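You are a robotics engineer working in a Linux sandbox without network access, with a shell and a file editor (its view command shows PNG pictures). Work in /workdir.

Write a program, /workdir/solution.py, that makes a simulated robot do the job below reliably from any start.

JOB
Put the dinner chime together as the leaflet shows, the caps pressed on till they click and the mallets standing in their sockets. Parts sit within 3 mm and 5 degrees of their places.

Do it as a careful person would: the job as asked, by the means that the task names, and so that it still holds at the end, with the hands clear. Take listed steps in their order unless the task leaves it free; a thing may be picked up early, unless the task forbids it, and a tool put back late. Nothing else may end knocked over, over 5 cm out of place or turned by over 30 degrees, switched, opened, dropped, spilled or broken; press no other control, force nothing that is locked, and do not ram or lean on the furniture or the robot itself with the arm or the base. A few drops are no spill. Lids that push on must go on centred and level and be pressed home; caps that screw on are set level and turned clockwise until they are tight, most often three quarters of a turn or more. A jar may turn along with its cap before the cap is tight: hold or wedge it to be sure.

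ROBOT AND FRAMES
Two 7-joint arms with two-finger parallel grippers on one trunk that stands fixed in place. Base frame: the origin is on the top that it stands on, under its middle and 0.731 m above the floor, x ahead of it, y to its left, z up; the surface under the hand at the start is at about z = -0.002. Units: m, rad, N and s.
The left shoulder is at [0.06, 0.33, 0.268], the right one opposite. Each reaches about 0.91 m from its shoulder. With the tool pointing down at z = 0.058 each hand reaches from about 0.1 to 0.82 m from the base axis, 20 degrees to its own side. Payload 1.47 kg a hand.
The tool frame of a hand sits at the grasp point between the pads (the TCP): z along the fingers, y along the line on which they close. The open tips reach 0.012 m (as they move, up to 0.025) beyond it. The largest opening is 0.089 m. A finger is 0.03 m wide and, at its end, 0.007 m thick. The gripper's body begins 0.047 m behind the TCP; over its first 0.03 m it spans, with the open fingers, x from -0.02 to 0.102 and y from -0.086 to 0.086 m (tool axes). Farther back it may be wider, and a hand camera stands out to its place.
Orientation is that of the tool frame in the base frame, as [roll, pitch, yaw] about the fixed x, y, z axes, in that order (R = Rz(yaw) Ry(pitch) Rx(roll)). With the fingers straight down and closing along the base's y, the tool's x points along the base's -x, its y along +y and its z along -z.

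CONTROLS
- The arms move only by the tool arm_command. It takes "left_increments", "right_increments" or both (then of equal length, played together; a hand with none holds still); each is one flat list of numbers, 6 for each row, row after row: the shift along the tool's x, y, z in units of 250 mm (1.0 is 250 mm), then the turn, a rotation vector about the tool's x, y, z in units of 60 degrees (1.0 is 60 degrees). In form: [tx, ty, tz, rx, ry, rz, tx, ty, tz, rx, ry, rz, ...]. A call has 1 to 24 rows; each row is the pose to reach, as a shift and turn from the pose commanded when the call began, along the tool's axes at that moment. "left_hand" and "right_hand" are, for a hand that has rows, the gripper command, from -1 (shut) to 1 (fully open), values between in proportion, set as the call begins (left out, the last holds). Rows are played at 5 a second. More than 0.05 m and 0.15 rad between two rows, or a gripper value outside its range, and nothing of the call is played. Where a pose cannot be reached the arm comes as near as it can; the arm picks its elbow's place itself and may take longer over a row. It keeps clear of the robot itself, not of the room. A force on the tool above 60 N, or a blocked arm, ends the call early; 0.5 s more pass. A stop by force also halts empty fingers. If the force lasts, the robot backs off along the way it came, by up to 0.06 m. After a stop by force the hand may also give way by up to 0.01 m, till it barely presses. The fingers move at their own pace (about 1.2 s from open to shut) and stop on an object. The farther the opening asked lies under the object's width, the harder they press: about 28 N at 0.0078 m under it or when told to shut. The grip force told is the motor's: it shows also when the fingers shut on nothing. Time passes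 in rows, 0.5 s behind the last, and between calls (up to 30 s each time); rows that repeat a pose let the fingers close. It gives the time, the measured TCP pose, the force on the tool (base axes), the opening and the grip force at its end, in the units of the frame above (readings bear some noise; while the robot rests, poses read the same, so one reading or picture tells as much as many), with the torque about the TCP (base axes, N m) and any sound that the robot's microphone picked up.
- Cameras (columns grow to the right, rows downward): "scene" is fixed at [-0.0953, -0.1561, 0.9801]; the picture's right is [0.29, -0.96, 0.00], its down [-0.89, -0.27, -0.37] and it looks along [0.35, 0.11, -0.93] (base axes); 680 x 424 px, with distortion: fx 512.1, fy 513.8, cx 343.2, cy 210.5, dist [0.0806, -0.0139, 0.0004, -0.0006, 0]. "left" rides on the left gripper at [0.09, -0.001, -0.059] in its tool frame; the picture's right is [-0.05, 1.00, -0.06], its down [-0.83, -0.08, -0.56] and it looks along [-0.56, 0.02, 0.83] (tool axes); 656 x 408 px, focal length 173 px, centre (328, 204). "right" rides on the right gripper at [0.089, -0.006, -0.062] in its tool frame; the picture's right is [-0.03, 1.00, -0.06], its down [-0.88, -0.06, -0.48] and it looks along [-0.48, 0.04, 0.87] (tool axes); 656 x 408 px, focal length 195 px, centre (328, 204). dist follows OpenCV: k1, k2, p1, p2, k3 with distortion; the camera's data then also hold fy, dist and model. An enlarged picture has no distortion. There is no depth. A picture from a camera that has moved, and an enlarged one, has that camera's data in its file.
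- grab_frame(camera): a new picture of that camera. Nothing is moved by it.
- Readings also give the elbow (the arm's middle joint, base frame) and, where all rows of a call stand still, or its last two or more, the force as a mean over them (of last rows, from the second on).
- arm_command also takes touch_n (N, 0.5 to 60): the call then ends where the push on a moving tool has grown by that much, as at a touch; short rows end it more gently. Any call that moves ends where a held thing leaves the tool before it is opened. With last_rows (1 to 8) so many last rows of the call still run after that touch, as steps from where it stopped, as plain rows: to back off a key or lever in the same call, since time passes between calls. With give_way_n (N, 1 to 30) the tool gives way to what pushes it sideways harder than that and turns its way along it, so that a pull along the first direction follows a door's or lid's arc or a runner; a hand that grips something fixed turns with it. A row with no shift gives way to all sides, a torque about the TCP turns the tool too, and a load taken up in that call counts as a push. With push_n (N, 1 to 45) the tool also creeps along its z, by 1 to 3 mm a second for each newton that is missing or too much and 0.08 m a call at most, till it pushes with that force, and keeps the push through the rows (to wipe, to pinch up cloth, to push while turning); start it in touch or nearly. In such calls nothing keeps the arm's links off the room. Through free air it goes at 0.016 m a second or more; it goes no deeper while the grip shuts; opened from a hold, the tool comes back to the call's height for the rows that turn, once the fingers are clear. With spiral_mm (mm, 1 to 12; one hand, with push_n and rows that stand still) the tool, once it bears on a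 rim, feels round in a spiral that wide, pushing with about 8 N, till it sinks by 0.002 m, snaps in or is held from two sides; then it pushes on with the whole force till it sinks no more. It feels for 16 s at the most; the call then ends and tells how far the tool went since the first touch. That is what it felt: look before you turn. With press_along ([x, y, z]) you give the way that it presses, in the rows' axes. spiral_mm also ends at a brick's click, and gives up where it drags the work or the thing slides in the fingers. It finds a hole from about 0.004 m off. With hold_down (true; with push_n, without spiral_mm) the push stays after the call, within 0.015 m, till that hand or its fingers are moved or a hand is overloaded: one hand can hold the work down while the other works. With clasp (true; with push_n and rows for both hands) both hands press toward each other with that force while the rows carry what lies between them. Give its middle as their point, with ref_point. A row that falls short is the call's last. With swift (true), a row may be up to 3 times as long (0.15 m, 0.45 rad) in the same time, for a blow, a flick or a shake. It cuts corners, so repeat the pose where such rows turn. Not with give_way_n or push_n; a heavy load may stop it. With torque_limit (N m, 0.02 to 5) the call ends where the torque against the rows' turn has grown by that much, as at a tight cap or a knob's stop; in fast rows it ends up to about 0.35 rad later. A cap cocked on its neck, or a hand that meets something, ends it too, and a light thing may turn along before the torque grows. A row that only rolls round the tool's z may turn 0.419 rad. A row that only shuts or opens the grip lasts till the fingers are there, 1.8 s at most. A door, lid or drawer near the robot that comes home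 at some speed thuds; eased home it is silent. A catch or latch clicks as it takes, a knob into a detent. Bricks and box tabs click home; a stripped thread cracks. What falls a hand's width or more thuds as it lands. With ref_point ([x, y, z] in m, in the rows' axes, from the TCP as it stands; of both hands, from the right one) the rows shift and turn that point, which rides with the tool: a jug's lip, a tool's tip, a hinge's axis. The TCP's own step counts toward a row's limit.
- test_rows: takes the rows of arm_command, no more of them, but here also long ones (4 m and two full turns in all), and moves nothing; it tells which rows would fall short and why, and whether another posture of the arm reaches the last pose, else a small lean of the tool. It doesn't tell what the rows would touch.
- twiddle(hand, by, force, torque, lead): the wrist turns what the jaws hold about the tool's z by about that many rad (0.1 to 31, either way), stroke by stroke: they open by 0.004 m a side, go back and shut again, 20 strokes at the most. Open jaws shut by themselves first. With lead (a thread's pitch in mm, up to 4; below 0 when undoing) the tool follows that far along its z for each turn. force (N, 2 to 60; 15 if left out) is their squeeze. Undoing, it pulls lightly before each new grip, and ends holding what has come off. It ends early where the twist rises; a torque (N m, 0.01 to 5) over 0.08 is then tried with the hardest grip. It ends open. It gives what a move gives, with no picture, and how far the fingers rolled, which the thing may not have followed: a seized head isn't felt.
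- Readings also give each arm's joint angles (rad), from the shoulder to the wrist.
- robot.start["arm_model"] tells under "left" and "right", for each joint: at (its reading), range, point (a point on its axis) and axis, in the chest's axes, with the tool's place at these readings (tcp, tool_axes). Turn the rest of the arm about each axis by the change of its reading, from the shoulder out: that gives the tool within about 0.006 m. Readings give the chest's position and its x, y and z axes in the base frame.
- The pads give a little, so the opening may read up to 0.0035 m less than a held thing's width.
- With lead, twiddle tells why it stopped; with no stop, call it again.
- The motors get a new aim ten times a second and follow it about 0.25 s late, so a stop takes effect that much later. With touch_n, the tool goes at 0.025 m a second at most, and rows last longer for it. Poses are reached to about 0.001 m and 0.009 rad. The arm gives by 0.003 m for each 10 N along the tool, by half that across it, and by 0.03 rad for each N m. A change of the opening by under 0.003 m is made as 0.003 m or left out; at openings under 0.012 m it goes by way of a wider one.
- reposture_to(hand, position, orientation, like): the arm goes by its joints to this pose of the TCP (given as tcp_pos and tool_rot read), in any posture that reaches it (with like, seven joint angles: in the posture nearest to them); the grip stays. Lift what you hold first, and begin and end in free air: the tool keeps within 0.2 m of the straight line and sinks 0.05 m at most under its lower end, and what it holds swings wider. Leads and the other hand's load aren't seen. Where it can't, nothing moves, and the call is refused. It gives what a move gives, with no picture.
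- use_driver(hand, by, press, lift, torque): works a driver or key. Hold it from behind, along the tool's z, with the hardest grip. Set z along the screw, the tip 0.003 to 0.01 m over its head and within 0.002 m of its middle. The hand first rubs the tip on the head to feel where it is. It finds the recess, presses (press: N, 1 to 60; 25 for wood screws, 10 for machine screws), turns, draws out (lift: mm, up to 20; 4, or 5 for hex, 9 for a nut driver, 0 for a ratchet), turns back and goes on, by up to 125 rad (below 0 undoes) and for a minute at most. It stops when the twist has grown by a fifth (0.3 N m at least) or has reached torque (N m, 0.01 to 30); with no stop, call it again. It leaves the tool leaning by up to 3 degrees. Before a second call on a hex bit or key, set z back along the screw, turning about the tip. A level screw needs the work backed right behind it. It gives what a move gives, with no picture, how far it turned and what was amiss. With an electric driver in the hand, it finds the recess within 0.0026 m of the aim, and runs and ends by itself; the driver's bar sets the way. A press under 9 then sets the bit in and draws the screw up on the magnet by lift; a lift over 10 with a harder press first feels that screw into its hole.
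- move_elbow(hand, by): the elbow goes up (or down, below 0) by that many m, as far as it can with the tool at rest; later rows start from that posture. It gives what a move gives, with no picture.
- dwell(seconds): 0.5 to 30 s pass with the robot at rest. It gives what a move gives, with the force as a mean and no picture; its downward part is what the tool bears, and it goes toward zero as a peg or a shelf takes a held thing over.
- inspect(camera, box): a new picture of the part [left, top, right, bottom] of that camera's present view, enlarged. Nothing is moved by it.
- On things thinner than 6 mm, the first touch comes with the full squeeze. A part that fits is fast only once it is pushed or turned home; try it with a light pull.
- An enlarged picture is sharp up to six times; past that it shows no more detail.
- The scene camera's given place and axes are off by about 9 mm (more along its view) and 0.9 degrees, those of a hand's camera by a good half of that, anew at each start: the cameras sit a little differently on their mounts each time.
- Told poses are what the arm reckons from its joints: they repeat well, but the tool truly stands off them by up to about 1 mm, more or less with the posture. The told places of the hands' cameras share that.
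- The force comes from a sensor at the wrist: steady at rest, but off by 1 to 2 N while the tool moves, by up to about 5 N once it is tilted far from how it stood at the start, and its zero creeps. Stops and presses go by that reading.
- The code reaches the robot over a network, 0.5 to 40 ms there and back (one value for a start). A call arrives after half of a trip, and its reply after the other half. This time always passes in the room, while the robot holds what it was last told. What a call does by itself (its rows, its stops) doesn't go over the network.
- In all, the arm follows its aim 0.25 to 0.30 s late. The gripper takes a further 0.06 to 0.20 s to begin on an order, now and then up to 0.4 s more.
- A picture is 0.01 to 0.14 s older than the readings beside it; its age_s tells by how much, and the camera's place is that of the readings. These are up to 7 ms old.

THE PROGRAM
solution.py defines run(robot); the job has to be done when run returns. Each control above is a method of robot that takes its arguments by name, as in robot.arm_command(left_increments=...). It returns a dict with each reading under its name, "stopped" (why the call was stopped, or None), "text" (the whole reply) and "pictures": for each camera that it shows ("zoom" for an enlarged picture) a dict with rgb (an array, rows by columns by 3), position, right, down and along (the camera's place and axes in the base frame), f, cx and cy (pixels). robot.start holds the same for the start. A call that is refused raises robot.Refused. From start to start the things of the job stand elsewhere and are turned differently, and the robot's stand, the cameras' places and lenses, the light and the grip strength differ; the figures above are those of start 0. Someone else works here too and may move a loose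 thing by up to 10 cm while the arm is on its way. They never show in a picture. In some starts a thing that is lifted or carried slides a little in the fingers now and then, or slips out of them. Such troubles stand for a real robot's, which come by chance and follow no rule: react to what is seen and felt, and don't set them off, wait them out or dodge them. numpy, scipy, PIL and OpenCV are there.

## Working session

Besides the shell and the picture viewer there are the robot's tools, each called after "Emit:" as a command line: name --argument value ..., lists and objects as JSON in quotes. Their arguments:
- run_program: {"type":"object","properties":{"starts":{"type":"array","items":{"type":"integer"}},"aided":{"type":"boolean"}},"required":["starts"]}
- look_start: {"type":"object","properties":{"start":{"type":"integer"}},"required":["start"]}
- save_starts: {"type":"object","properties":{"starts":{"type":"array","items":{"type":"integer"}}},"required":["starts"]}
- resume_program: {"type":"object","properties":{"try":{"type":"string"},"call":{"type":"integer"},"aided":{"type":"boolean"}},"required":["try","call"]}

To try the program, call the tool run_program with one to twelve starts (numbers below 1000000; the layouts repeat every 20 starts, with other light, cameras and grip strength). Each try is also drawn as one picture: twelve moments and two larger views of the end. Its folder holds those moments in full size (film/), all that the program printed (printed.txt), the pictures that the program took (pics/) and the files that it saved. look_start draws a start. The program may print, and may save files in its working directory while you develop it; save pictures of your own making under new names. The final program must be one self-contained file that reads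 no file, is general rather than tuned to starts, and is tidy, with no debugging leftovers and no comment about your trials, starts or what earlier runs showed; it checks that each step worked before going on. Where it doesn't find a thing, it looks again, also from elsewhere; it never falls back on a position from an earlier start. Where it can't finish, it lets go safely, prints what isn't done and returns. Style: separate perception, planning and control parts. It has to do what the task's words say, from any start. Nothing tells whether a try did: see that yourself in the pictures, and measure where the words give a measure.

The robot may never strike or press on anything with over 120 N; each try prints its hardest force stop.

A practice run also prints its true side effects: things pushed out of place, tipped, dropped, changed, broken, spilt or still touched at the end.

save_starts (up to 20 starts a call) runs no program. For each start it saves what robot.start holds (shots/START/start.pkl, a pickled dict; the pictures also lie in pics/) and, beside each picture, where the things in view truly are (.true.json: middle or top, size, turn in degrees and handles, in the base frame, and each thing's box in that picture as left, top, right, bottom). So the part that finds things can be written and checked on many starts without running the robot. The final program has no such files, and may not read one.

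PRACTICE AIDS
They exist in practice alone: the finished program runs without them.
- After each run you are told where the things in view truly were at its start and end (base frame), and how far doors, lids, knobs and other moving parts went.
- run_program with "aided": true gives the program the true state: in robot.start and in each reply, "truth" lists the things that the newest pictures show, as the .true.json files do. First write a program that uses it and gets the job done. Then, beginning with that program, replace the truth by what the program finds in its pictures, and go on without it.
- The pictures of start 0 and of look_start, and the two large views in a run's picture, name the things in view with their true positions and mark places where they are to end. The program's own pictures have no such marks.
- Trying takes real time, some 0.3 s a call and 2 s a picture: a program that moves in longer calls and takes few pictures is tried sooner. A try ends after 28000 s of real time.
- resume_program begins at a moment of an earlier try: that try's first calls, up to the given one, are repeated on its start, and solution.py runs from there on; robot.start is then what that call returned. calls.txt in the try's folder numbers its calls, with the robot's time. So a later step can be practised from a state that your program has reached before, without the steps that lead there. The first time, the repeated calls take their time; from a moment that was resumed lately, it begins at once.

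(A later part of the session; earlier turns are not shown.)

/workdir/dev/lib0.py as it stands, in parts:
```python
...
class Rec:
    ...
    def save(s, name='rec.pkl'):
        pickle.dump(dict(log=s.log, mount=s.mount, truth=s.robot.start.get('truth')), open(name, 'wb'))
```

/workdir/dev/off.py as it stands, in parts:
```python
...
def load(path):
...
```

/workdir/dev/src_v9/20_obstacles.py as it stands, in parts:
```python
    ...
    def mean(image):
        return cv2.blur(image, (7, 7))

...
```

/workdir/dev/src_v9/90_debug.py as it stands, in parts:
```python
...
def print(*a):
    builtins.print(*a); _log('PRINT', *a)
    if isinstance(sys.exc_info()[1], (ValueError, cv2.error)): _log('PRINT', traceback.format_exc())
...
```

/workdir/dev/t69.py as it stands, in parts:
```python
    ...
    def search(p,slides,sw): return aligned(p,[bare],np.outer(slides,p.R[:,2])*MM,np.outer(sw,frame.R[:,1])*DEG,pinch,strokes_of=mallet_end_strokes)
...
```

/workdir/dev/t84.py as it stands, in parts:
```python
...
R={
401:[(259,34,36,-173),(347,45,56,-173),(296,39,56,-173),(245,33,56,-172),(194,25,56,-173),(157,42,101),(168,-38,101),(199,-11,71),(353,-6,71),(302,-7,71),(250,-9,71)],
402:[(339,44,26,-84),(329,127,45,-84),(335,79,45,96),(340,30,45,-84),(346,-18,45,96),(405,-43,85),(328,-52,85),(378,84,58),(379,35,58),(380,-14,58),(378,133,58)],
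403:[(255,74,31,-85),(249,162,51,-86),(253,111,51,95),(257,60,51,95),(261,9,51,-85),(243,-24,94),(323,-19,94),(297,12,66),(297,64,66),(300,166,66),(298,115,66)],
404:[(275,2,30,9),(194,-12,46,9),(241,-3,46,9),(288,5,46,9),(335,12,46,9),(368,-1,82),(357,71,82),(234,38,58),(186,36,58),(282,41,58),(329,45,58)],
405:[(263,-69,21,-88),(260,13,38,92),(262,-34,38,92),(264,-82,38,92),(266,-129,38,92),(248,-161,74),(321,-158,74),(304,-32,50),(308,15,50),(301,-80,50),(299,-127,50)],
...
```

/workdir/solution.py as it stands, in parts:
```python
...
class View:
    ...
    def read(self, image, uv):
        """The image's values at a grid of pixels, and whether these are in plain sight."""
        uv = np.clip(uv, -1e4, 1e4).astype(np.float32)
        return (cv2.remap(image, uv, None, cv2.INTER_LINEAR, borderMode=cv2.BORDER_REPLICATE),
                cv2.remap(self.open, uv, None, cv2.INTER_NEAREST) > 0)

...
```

View /workdir/dev/final064.png

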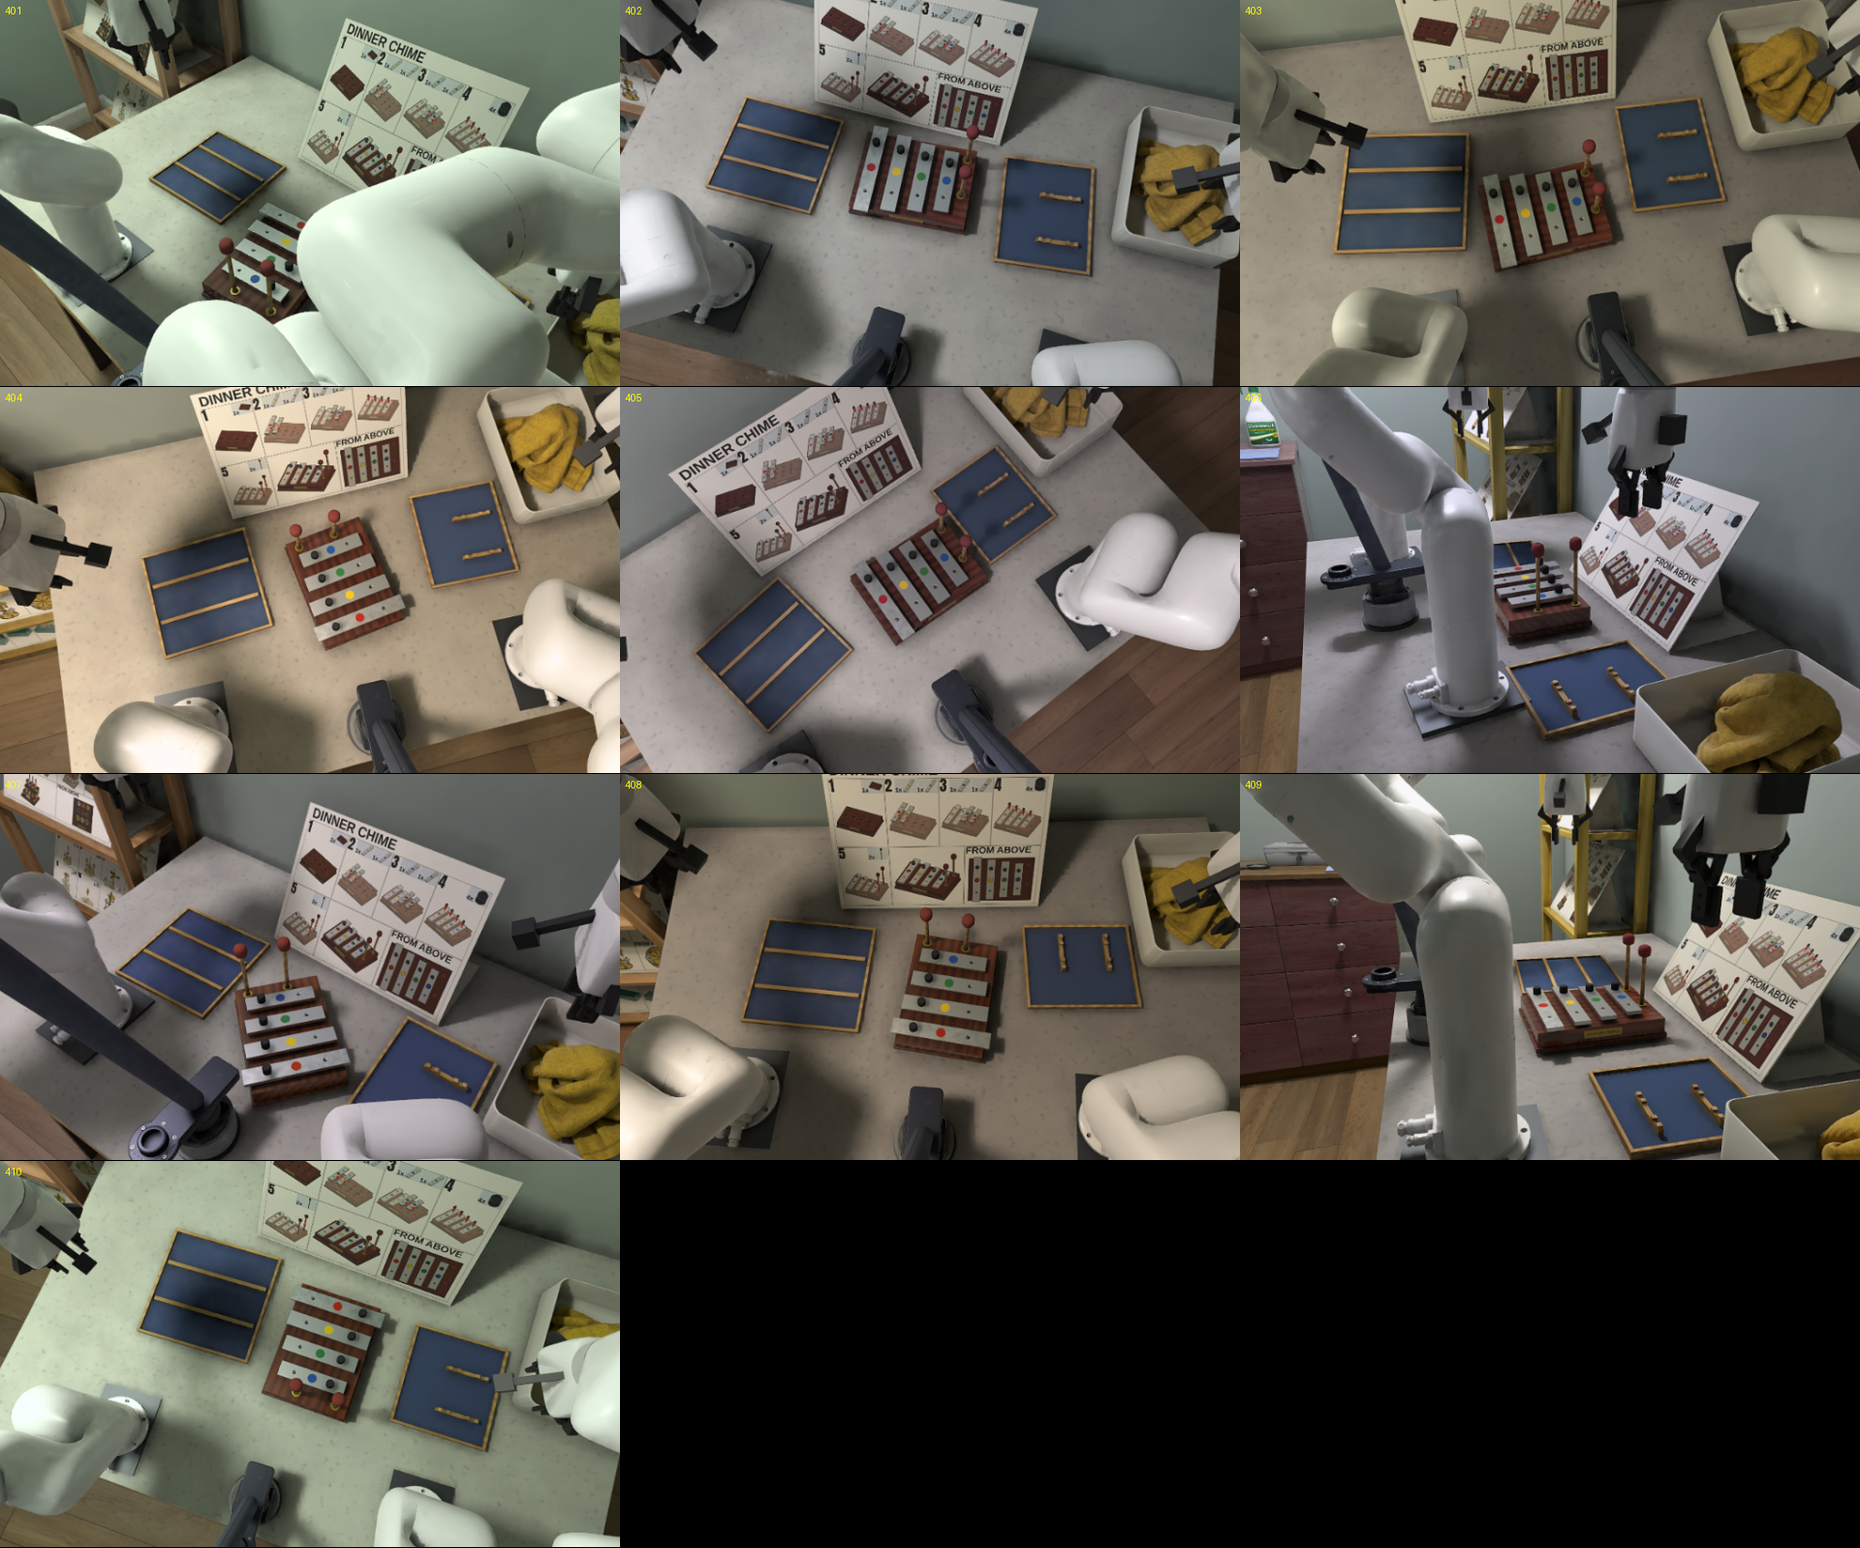

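Emit:
save_starts --starts '[401,402,403,404,405,406,407,408,409,410]'

```text
shots/401: start.pkl, pics/000_scene.true.json, pics/000_right.true.json, pics/000_left.true.json
shots/402: start.pkl, pics/000_scene.true.json, pics/000_right.true.json, pics/000_left.true.json
shots/403: start.pkl, pics/000_scene.true.json, pics/000_right.true.json, pics/000_left.true.json
shots/404: start.pkl, pics/000_scene.true.json, pics/000_right.true.json, pics/000_left.true.json
shots/405: start.pkl, pics/000_scene.true.json, pics/000_right.true.json, pics/000_left.true.json
shots/406: start.pkl, pics/000_scene.true.json, pics/000_right.true.json, pics/000_left.true.json
shots/407: start.pkl, pics/000_scene.true.json, pics/000_right.true.json, pics/000_left.true.json
shots/408: start.pkl, pics/000_scene.true.json, pics/000_right.true.json, pics/000_left.true.json
shots/409: start.pkl, pics/000_scene.true.json, pics/000_right.true.json, pics/000_left.true.json
shots/410: start.pkl, pics/000_scene.true.json, pics/000_right.true.json, pics/000_left.true.json
```

View /workdir/runs/064_start402/film.png

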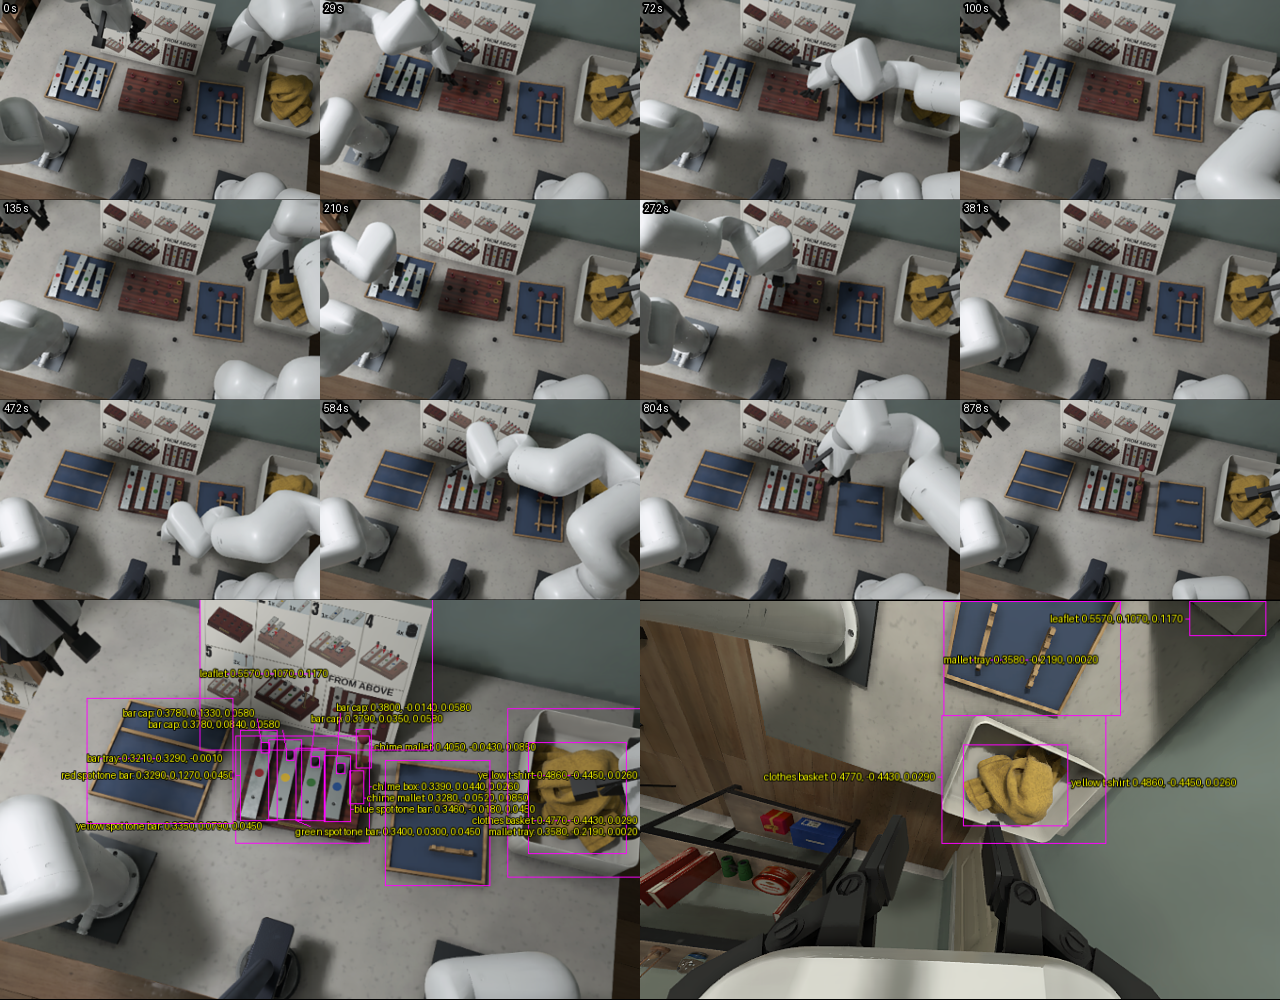

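```bash
cd /workdir && ls dev/src dev | head -150 && tail -60 runs/064_start402/calls.txt | cut -c1-220
```

```text
dev:
a.png
b.png
ba0.pkl
ba0.py
build.sh
buildh.sh
buildh2.sh
cal0.pkl
cal1.pkl
cal2.pkl
cal3.pkl
cal4.pkl
cal5.pkl
cal6.pkl
cal7.pkl
cal8.pkl
cal9.pkl
callof.py
e1.py
e20.py
e21.py
e22.py
e23.py
e24.py
e25.py
e26.py
e27.py
e28.py
e29.py
e30.py
e31.py
e32.py
e33.py
e34.py
e35.py
e36.py
e37.py
e38.py
e39.py
e40.py
e41.py
e42.py
e43.py
e44.py
e45.py
e46.py
e47.py
e48.py
e49.py
e50.py
e51.py
e52.py
e53.py
e54.py
e55.py
e56.py
e57.py
e58.py
e59.py
e60.py
e61.py
e62.py
e63.py
e64.py
e65.py
e66.py
e67.py
ed.py
end.py
ends057.png
final064.png
flip.py
geo.py
harness.py
harness2.py
leaf.pkl
lg.sh
lib0.py
lint.py
m0.png
m1.png
m2.png
m3.png
m4.png
meas.py
mkheld.py
mont.py
o_left0.png
o_left4.png
o_right0.png
o_right4.png
off.py
rep.py
resume.py
sol.py
src
src_v1
src_v2
src_v3
src_v4
src_v5
src_v6
src_v7
src_v8
src_v9
stand.pkl
t1.py
t2.py
t20.py
t21.py
t22.py
t23.py
t24.py
t25.py
t26.py
t27.py
t28.py
t29.py
t3.py
t30.py
t31.py
t32.py
t33.py
t34.py
t35.py
t36.py
t37.py
t38.py
t39.py
t4.py
t40.py
t41.py
t42.py
t43.py
t44.py
t45.py
t46.py
t47.py
t48.py
t49.py
t5.py
t50.py
t51.py
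t52.py
t53.py
t54.py
t55.py
t56.py
486 775.4 s arm_command
487 780.0 s arm_command
488 781.1 s arm_command
489 787.1 s arm_command
490 788.7 s arm_command
491 789.9 s arm_command
492 791.4 s arm_command
493 793.0 s arm_command
494 794.6 s arm_command
495 796.0 s arm_command
496 796.2 s test_rows
497 799.6 s arm_command
498 799.7 s inspect
499 801.2 s arm_command
500 801.3 s inspect
501 803.1 s arm_command
502 803.1 s inspect
503 803.9 s test_rows
504 808.3 s arm_command
505 808.3 s inspect
506 809.6 s arm_command
507 814.1 s arm_command
508 815.3 s arm_command
509 821.3 s arm_command
510 822.9 s arm_command
511 824.0 s arm_command
512 825.6 s arm_command
513 827.4 s arm_command
514 828.9 s arm_command
515 830.3 s arm_command
516 830.6 s test_rows
517 834.0 s arm_command
518 834.0 s inspect
519 835.6 s arm_command
520 835.6 s inspect
521 837.2 s arm_command
522 837.2 s inspect
523 838.2 s test_rows
524 842.8 s arm_command
525 842.8 s inspect
526 844.1 s arm_command
527 848.7 s arm_command
528 849.8 s arm_command
529 855.8 s arm_command
530 857.4 s arm_command
531 858.5 s arm_command
532 860.1 s arm_command
533 861.7 s arm_command
534 863.3 s arm_command
535 864.6 s arm_command
536 864.9 s test_rows
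537 868.3 s arm_command
538 868.4 s inspect
539 869.9 s arm_command
540 870.0 s inspect
541 871.8 s arm_command
542 871.8 s inspect
543 872.7 s test_rows
544 877.3 s arm_command
545 878.1 s arm_command
```

```bash
cd /workdir && python3 - <<'EOF'
import json
for i in range(401,411):
    d=json.load(open(f'shots/{i}/pics/000_scene.true.json'))
    L=d if isinstance(d,list) else d.get('things',d)
    for t in L:
        if 'box' in t.get('name','') and 'chime' in t['name']: print(i,t)
d=json.load(open(f'shots/402/pics/000_scene.true.json'))
print(json.dumps(d)[:3000])
EOF
ls dev/src
```

```text
401 {'name': 'chime box', 'centre': [0.258, 0.034, 0.036], 'size': [0.241, 0.176, 0.076], 'yaw': -173.0, 'tilt': 0, 'foot_top_z': [-0.002, 0.074], 'box': [221, 225, 379, 376]}
402 {'name': 'chime box', 'centre': [0.338, 0.044, 0.026], 'size': [0.23, 0.168, 0.068], 'yaw': -84.0, 'tilt': 0, 'foot_top_z': [-0.008, 0.061], 'box': [250, 144, 392, 258]}
403 {'name': 'chime box', 'centre': [0.255, 0.074, 0.031], 'size': [0.24, 0.175, 0.073], 'yaw': -85.0, 'tilt': 0, 'foot_top_z': [-0.006, 0.068], 'box': [261, 176, 410, 300]}
404 {'name': 'chime box', 'centre': [0.275, 0.001, 0.03], 'size': [0.223, 0.163, 0.06], 'yaw': 9.0, 'tilt': 0, 'foot_top_z': [0.0, 0.06], 'box': [312, 142, 443, 290]}
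405 {'name': 'chime box', 'centre': [0.263, -0.069, 0.021], 'size': [0.223, 0.163, 0.062], 'yaw': -88.0, 'tilt': 0, 'foot_top_z': [-0.01, 0.052], 'box': [252, 143, 405, 285]}
406 {'name': 'chime box', 'centre': [0.274, -0.091, 0.029], 'size': [0.243, 0.177, 0.074], 'yaw': -95.0, 'tilt': 0, 'foot_top_z': [-0.008, 0.066], 'box': [268, 190, 387, 280]}
407 {'name': 'chime box', 'centre': [0.211, -0.009, 0.028], 'size': [0.231, 0.169, 0.071], 'yaw': 48.0, 'tilt': 0, 'foot_top_z': [-0.007, 0.064], 'box': [257, 221, 383, 367]}
408 {'name': 'chime box', 'centre': [0.265, -0.021, 0.033], 'size': [0.23, 0.168, 0.066], 'yaw': -5.0, 'tilt': 0, 'foot_top_z': [0.0, 0.066], 'box': [300, 176, 415, 318]}
409 {'name': 'chime box', 'centre': [0.275, -0.032, 0.026], 'size': [0.236, 0.172, 0.062], 'yaw': 3.0, 'tilt': 0, 'foot_top_z': [-0.005, 0.057], 'box': [305, 231, 468, 307]}
410 {'name': 'chime box', 'centre': [0.342, -0.046, 0.029], 'size': [0.266, 0.194, 0.07], 'yaw': 177.0, 'tilt': 0, 'foot_top_z': [-0.006, 0.064], 'box': [287, 134, 419, 287]}
{"time_s": 0.0, "things": [{"name": "chime box", "centre": [0.338, 0.044, 0.026], "size": [0.23, 0.168, 0.068], "yaw": -84.0, "tilt": 0, "foot_top_z": [-0.008, 0.061], "box": [250, 144, 392, 258]}, {"name": "red spot tone bar", "centre": [0.304, 0.413, 0.009], "size": [0.028, 0.179, 0.008], "yaw": -80.0, "tilt": 0, "foot_top_z": [0.005, 0.013], "box": [102, 116, 145, 208]}, {"name": "yellow spot tone bar", "centre": [0.338, 0.351, 0.009], "size": [0.028, 0.158, 0.008], "yaw": 90.0, "tilt": 0, "foot_top_z": [0.005, 0.013], "box": [137, 115, 187, 195]}, {"name": "green spot tone bar", "centre": [0.322, 0.304, 0.009], "size": [0.028, 0.141, 0.008], "yaw": -88.0, "tilt": 0, "foot_top_z": [0.005, 0.013], "box": [161, 134, 204, 206]}, {"name": "blue spot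 tone bar", "centre": [0.324, 0.256, 0.009], "size": [0.028, 0.126, 0.008], "yaw": 99.0, "tilt": 0, "foot_top_z": [0.005, 0.013], "box": [193, 143, 225, 209]}, {"name": "chime mallet", "centre": [0.352, -0.219, 0.011], "size": [0.023, 0.023, 0.158], "yaw": -81.0, "tilt": 90, "foot_top_z": [-0.002, 0.024], "box": [462, 193, 477, 278]}, {"name": "chime mallet", "centre": [0.359, -0.27, 0.011], "size": [0.023, 0.023, 0.158], "yaw": -81.0, "tilt": 90, "foot_top_z": [-0.002, 0.024], "box": [492, 197, 506, 284]}, {"name": "bar cap", "centre": [0.198, -0.088, 0.0], "size": [0.015, 0.015, 0.015], "yaw": -15.0, "tilt": 0, "foot_top_z": [-0.008, 0.007], "box": [366, 292, 376, 302]}, {"name": "bar cap", "centre": [0.314, -0.169, 0.006], "size": [0.015, 0.015, 0.015], "yaw": 74.0, "tilt": 0, "foot_top_z": [-0.002, 0.013], "box": [428, 242, 439, 253]}, {"name": "bar cap", "centre": [0.329, -0.106, 0.0], "size": [0.015, 0.015, 0.015], "yaw": 61.0, "tilt": 0, "foot_top_z": [-0.008, 0.007], "box": [396, 226, 406, 236]}, {"name": "bar cap", "centre": [0.429, -0.166, 0.006], "size": [0.015, 0.015, 0.015], "yaw": 14.0, "tilt": 0, "foot_top_z": [-0.002, 0.013], "box": [443, 185, 452, 195]}, {"name": "mallet tray", "centre": [0.358, -0.219, 0.002], "size": [0.179, 0.224, 0.02], "yaw": -81.0, "tilt": 0, "foot_top_z": [-0.008, 0.012], "box": [409, 170, 520, 303]}, {"name": "leaflet", "centre": [0.557, 0.107, 0.117], "size": [0.399, 0.179, 0.249], "yaw": -88.0, "tilt": 0, "foot_top_z": [-0.008, 0.241], "box": [212, -2, 459, 159]}, {"name": "yellow t-shirt", "centre": [0.486, -0.445, 0.026], "corners": [[0.376, -0.494, 0.004], [0.44, -0.538, 0.018], [0.578, -0.374, -0.001], [0.531, -0.347, 0.0]], "top_z": 0.101, "own_corners": [[0.479, -0.37, -0.003], [0.489, -0.438, -0.003], [0.395, -0.495, -0.003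], [0.557, -0.39, -0.003]], "lies_open": 0.2, "neck": [0.468, -0.525, 0.001], "box": [561, 151, 666, 269]}, {"name": "bar tray", "centre": [0.321, 0.329, -0.001], "size": [0.214, 0.214, 0.013], "yaw": -88.0, "tilt": 0, "foot_top_z": [-0.008, 0.005], "box": [92, 104, 247, 237]}, {"name": "clothes basket", "centre": [0.477, -0.443, 0.029], "size": [0.273, 0.197, 0.073], "yaw": -178.0, "tilt": 0, "foot_top_z": [-0.008, 0.065], "box": [53
00_head.py
10_perception.py
20_obstacles.py
30_planning.py
40_control.py
90_debug.py
e67: any straightening method works ~50% a go (059-061) -> 14 checked rounds; mallet height limit 6 mm; lean = not done
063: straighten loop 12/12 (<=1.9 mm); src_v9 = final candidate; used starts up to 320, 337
```

```bash
cd /workdir && grep -n "straighten\|LEAN\|lean\|SOCKET" solution.py | head -60
```

```text
144:SOCKETS, SOCKET_DEPTH = ((100, 60, 2), (100, -20, 2)), 32
180:MALLET_SEATS = [Seat(f'the {which} mallet', 'mallet', (x, y, z - SOCKET_DEPTH), SOCKET_DEPTH, 10)
181:                for which, (x, y, z) in zip(('first', 'second'), SOCKETS)]
426:    strokes = [circle_stroke(socket, 10, ['yellow', 'light']) for socket in SOCKETS]
636:    span = np.subtract(*SOCKETS)
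644:        box = box.shifted(a - box.at(SOCKETS[0]))
705:    """The bar, standing or leaning on a long edge, whose spot a view seems to show at this place."""
868:        return [rest for stroke in outline(mallet, view) for rest in trimmed(stroke, stroke[0][:, 2] > SOCKET_DEPTH)]
924:    """Points wherever the leaflet may be: on the leaning plane that holds most of the given points."""
925:    normals = np.array([turn(UP * heading) @ turn(EY * lean) @ -EX for heading, lean
1041:    """All that has been seen on the work top, which seats are filled, and which way a mallet leans in its seat."""
1047:        self.leaning = {}
1159:        offset, lean = pose.p - linkage.shoulder, swing(-UP, pose.R[:, 2])
1161:                     bearing(-lean.T @ pose.R[:, 0]), turn_of(lean)]
1169:    return [Pose(linkage.shoulder + turn(UP * azimuth) @ (radius, 0, z), turn(lean) @ pointing(heading))
1170:            for azimuth, radius, z, heading, *lean in np.linspace(a, b, n)]
1230:    """By the faces of a bar on edge. The fingers may lean less than it does, and then stand it up."""
1231:    lean = turn_of(swing(UP, bar.R[:, 1]))
1234:        R = turn(share * lean) @ pointing(bearing(bar.R[:, 0]) + flip)
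1236:                    15 * (1 - share) * np.linalg.norm(lean) + abs(along) / 4 + 10 - sink + 2 * (8 - play))
1254:    """A cap that has to be tipped over, at the pads' edge that is lowest while the hand leans.
1256:    The hand leans either as it takes the cap or as it puts it down. Taken by its end faces,
1271:    """By the shaft below the head, leaning over the head, so that a quarter turn stands it up."""
1274:    leans = {40: 0, 50: 1, 32: 2, -28: 10, -15: 15}
1276:    for tilt, roll, gap, (sink, play) in product(leans, (0, -10, 10, -20, 20), (36, 44, 52, 60, 70, 85), holds):
1280:                    leans[tilt] + abs(roll) / 10 + ((gap - 52) / 12) ** 2 + 1.5 * (9 - sink))
1283:def straddling_poses(mallet, lean):
1284:    """Tool poses in which the fingers close on a standing mallet's head along the bearing `lean`, with their costs."""
1286:    axes = [pointing(lean + (side + skew) * DEG, tilt * DEG) for side, skew, tilt in options]
1287:    over_foot = mallet.mark - 0.5 * MM * turn(UP * lean)[:, 0]
1402:    def askew(lean):
1403:        rise = (pointing(0) @ turn(lean * DEG) @ load.R)[2, 2]
1411:        leans = sorted(np.outer(range(-30, 61, 15), EY), key=askew)[:3]
1413:        leans = np.outer(TIPPING_TILTS, EY) if part.kind == 'cap' else np.outer(TIPPING_ROLLS, EX)
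1415:    for heading, lean in product(range(0, 360, 20), leans):
1416:        R = pointing(heading * DEG) @ turn(lean * DEG)
1419:        for spot, cost in zip(spots, aloof + 60 * askew(lean)):
1899:        """Looks whether the parts are in their seats, strikes off those that are not, and notes leaning mallets."""
1903:        bench.leaning = {}
1910:                bench.leaning[seat] = bearing(seen.R[:, 2])
1933:                + [f'{seat.name} leans in its socket' for seat in self.bench.leaning])
1946:                    if seat in self.bench.leaning:
1947:                        self.persist(f'straightening {seat.name}', 3, self.straighten, arm, seat)
1949:                if all(seat in self.bench.filled and seat not in self.bench.leaning for seat in seats):
2196:    def straighten(self, arm, seat):
2197:        """Stands up a mallet that leans in the play of its socket, by a brief grip on its head. It may tip again."""
2200:        self.reach_over(arm, seat, *straddling_poses(mallet, self.bench.leaning[seat]), head + 0.028, 0.04)
```

```bash
cd /workdir && cat > dev/t85.py <<'EOF'
import json, re, numpy as np
src=open('dev/t84.py').read(); exec(re.search(r'R=\{.*?\n\}\n',src,flags=re.S).group(0))
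X=(-90,-38,14,66); L=np.array((190,168,150,134))
bars=np.array([(x,0) for x in X]); caps=np.array([(x,.276*l) for x,l in zip(X,L)]); soc=np.array([(100,60),(100,-20)])
rng=np.random.default_rng(0)
for k,r in R.items():
    T={t['name']:t for t in json.load(open(f'shots/{k}/pics/000_scene.true.json'))['things']}
    for cam in('left','right'):
        for t in json.load(open(f'shots/{k}/pics/000_{cam}.true.json'))['things']: T.setdefault(t['name'],t)
    ls=[(T[f'{c} spot tone bar']['size'][1]*1e3,l) for c,l in zip(('red','yellow','green','blue'),L) if f'{c} spot tone bar' in T]
    s=sum(a for a,_ in ls)/sum(b for _,b in ls)
    b=np.array(r[0],float); P=np.array([p[:2] for p in r[1:]],float)
    # box poses that agree with the rounding, weighed by how well the snapped caps sit on their pins
    n=20000
    c=b[:2]+rng.uniform(-.5,.5,(n,2)); a=np.radians(b[3]+rng.uniform(-.5,.5,n))
    Rm=np.stack([np.stack([np.cos(a),-np.sin(a)],-1),np.stack([np.sin(a),np.cos(a)],-1)],-2)
    W=lambda M:c[:,None]+np.einsum('nij,mj->nmi',Rm,s*M)
    Pn=P+rng.uniform(-.5,.5,(n,*P.shape))
    near=lambda A,B:np.linalg.norm(A[:,:,None]-B[:,None],axis=-1).min(1)
    ec=near(Pn[:,6:],W(caps)); em=near(Pn[:,4:6],W(soc)); eb=np.linalg.norm(Pn[:,:4]-W(bars),axis=-1)
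    w=np.exp(-(ec**2).sum(1)/(2*.3**2)); w/=w.sum()
    m=lambda e:(w[:,None]*e).sum(0)
    print(k,f'true scale {s:.3f}  bars {m(eb).round(1)} caps {m(ec).round(1)} mallets {m(em).round(1)}; worst mallet over all roundings {em.max():.1f}, share over 3 mm {(w*(em.max(1)>3)).sum():.3f}; worst bar {eb.max():.1f}')
EOF
python3 dev/t85.py; sed -n 1895,1955p solution.py; sed -n 2190,2224p solution.py; ls runs/064_start402/pics | tail -8
```

```text
401 true scale 0.988  bars [0.5 0.6 1.1 0.6] caps [0.4 0.3 0.3 0.3] mallets [0.6 1.9]; worst mallet over all roundings 3.2, share over 3 mm 0.000; worst bar 2.6
402 true scale 0.941  bars [1.1 0.5 0.8 0.6] caps [0.4 0.3 0.3 0.3] mallets [0.7 2.3]; worst mallet over all roundings 4.1, share over 3 mm 0.037; worst bar 3.4
403 true scale 0.983  bars [0.9 0.8 0.7 0.7] caps [0.4 0.3 0.4 0.3] mallets [1.  1.7]; worst mallet over all roundings 3.6, share over 3 mm 0.000; worst bar 3.5
404 true scale 0.916  bars [0.8 0.9 1.3 0.7] caps [0.3 0.3 0.3 0.3] mallets [0.7 0.9]; worst mallet over all roundings 2.6, share over 3 mm 0.000; worst bar 3.0
405 true scale 0.913  bars [0.6 0.5 0.8 0.8] caps [0.3 0.3 0.3 0.4] mallets [0.6 0.7]; worst mallet over all roundings 2.4, share over 3 mm 0.000; worst bar 2.5
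406 true scale 0.994  bars [0.7 1.3 1.5 0.9] caps [0.3 0.3 0.4 0.5] mallets [2.1 1.1]; worst mallet over all roundings 3.6, share over 3 mm 0.001; worst bar 3.0
407 true scale 0.947  bars [0.8 0.8 0.8 0.8] caps [0.3 0.3 0.4 0.3] mallets [1.2 0.9]; worst mallet over all roundings 2.9, share over 3 mm 0.000; worst bar 2.9
408 true scale 0.941  bars [0.5 0.9 0.9 0.5] caps [0.3 0.4 0.3 0.4] mallets [1.2 0.9]; worst mallet over all roundings 3.1, share over 3 mm 0.000; worst bar 2.5
409 true scale 0.969  bars [0.6 0.7 0.6 0.6] caps [0.4 0.3 0.3 0.4] mallets [0.9 0.8]; worst mallet over all roundings 2.6, share over 3 mm 0.000; worst bar 2.5
410 true scale 1.090  bars [1.  0.6 0.7 1. ] caps [0.3 0.3 0.4 0.3] mallets [0.8 1.9]; worst mallet over all roundings 4.4, share over 3 mm 0.007; worst bar 2.8
            self.seek_box()
        raise Setback('the box is not to be seen clearly')

    def audit(self, arm):
        """Looks whether the parts are in their seats, strikes off those that are not, and notes leaning mallets."""
        bench = self.bench
        views = self.view_box(arm)
        parts = {seat: seat.part(bench.box) for seat in bench.filled}
        bench.leaning = {}
        for seat, part in parts.items():
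            others = [parts[other] for other in parts if other is not seat and other not in BAR_SEATS]
            seen = as_seated(part, [view.without(others) for view in views])
            if seen is None:
                bench.filled.remove(seat)
            elif seat in MALLET_SEATS and seen.R[2, 2] < np.cos(1.4 * DEG):
                bench.leaning[seat] = bearing(seen.R[:, 2])


# =============================================================================
# Control: the job
# =============================================================================

class Assembly:
    """Takes the parts to their seats in the leaflet's order."""

    def __init__(self, robot):
        self.troubles = (Setback, robot.Refused, ValueError, cv2.error)
        self.arms = [Arm(robot, side) for side in ('left', 'right')]
        self.bench = Bench([(0, 0)] + [arm.linkage.shoulder[:2] for arm in self.arms])
        self.scout = Scout(self.arms, self.bench)
        self.clicked = []
        self.tried, self.nudged, self.misses = [], [], 0
        self.taken_from = None

    def undone(self):
        filled = self.bench.filled
        return ([f'{seat.name} is not in its place' for seat in SEATS if seat not in filled]
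                + [f'{seat.name} has not clicked' for seat in CAP_SEATS if seat in filled and seat not in self.clicked]
                + [f'{seat.name} leans in its socket' for seat in self.bench.leaning])

    def work(self):
        for arm in sorted(self.arms, key=lambda arm: -arm.aim.p[1] * arm.outward):
            arm.unwind()
        self.persist('getting the bearings', 3, self.scout.get_bearings)
        left, right = self.arms
        for seats, arm, rounds in ((BAR_SEATS, left, 4), (CAP_SEATS, right, 4), (MALLET_SEATS, right, 14)):
            for _ in range(rounds):
                for seat in seats:
                    self.persist(f'fitting {seat.name}', 8, self.fit_part, seat)
                    if seat in CAP_SEATS and seat not in self.clicked:
                        self.persist(f'pressing {seat.name}', 3, self.press, arm, seat)
                    if seat in self.bench.leaning:
                        self.persist(f'straightening {seat.name}', 3, self.straighten, arm, seat)
                self.persist('checking the chime', 3, self.scout.audit, arm)
                if all(seat in self.bench.filled and seat not in self.bench.leaning for seat in seats):
                    break

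    def persist(self, what, goes, step, *arguments):
        """Has so many goes at a step, and frees the hands after each that fails."""
        for _ in range(goes):
            try:
        arm.move(above)
        if not arm.clicked:
            self.scout.audit(arm)
            raise Setback('it did not click')
        self.clicked.append(seat)

    def straighten(self, arm, seat):
        """Stands up a mallet that leans in the play of its socket, by a brief grip on its head. It may tip again."""
        mallet = seat.part(self.bench.box)
        head = 2 * max(radius for _, radius in HEAD) * mallet.wide * MM
        self.reach_over(arm, seat, *straddling_poses(mallet, self.bench.leaning[seat]), head + 0.028, 0.04)
        above = arm.aim
        blocked = arm.feel(-UP * 0.04, 4)
        if not blocked:
            for play in (-3, 2, 28):
                arm.open_to(head + play * MM)
                arm.play([arm.aim] * 3)
        arm.move(above)
        if blocked:
            raise Setback('the fingers did not get round its head')


def run(robot):
    job = Assembly(robot)
    try:
        job.work()
    except job.troubles as trouble:
        print(f'Stopping: {trouble}.')
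    try:
        job.free_hands()
        job.scout.call(None)
    except job.troubles as trouble:
        print(f'While clearing the hands away: {trouble}.')
    undone = job.undone()
    print('Not done: ' + '; '.join(undone) + '.' if undone else 'The chime is put together.')
573_zoom.json
573_zoom.png
587_zoom.json
587_zoom.png
589_zoom.json
589_zoom.png
591_zoom.json
591_zoom.png
```

```bash
cd /workdir && cat > dev/t86.py <<'EOF'
import json, glob, numpy as np, cv2
from PIL import Image, ImageDraw
out=[]
for k in range(401,411):
    T={}
    for cam in('scene','left','right'):
        for t in json.load(open(f'shots/{k}/pics/000_{cam}.true.json'))['things']: T.setdefault(t['name'],t)
    t=T['leaflet']; c=np.array(t['centre']); w,d,h=t['size']; a=np.radians(t['yaw'])
    ex=np.array([np.cos(a),np.sin(a),0]); ey=np.array([-np.sin(a),np.cos(a),0])
    W,H=900,620
    u,v=np.meshgrid(np.linspace(-.53,.53,W),np.linspace(.55,-.55,H))
    P=c+u[...,None]*w*ex+v[...,None]*(d*ey+np.array([0,0,h]))
    best=None
    for f in sorted(glob.glob(f'runs/064_start{k}/pics/*.json')):
        if 'true' in f: continue
        j=json.load(open(f))
        try: pos,r,dn,al=[np.array(j[n]) for n in('position','right','down','along')]
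        except KeyError: print(f,list(j)); break
        Q=P[::20,::20]-pos; z=Q@al
        im_w,im_h=Image.open(f[:-5]+'.png').size
        x=j['f']*(Q@r)/z+j['cx']; y=j['f']*(Q@dn)/z+j['cy']
        sl=(slice(5,17),slice(11,34))
        ok=((z>0)&(x>0)&(x<im_w)&(y>0)&(y<im_h))[sl]
        if ok.mean()<.98: continue
        xs,ys=x[sl],y[sl]
        area=abs(cv2.contourArea(np.float32([(xs[0,0],ys[0,0]),(xs[0,-1],ys[0,-1]),(xs[-1,-1],ys[-1,-1]),(xs[-1,0],ys[-1,0])])))
        if best is None or area>best[0]: best=(area,f,j)
    if best is None: print(k,'none'); continue
    area,f,j=best; print(k,f,int(area))
    pos,r,dn,al=[np.array(j[n]) for n in('position','right','down','along')]
    Q=P-pos; z=Q@al
    im=np.array(Image.open(f[:-5]+'.png').convert('RGB'))
    o=cv2.remap(im,np.float32(j['f']*(Q@r)/z+j['cx']),np.float32(j['f']*(Q@dn)/z+j['cy']),cv2.INTER_CUBIC)
    o=Image.fromarray(o[60:380]); ImageDraw.Draw(o).text((5,5),str(k),fill=(255,0,0)); out.append(o)
M=Image.new('RGB',(1800,320*5))
for i,o in enumerate(out): M.paste(o,((i%2)*900,(i//2)*320))
M.save('dev/leaf064.png')
EOF
cat runs/064_start402/pics/591_zoom.json; python3 dev/t86.py
```

```text
{"position": [0.2905, -0.0191, 0.3417], "right": [0.593, 0.8053, 0.0006], "down": [0.76, -0.5598, 0.3303], "along": [0.2663, -0.1954, -0.9439], "f": 322.0, "cx": 236.9, "cy": 322.2, "age_s": 0.046}401 runs/064_start401/pics/000_right.json 9389
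402 runs/064_start402/pics/000_left.json 9070
403 runs/064_start403/pics/000_left.json 14201
404 runs/064_start404/pics/000_left.json 6481
405 runs/064_start405/pics/000_right.json 9924
406 runs/064_start406/pics/000_left.json 12547
407 runs/064_start407/pics/000_right.json 21049
408 runs/064_start408/pics/496_zoom.json 18030
409 runs/064_start409/pics/000_right.json 7588
410 runs/064_start410/pics/000_right.json 11049
```

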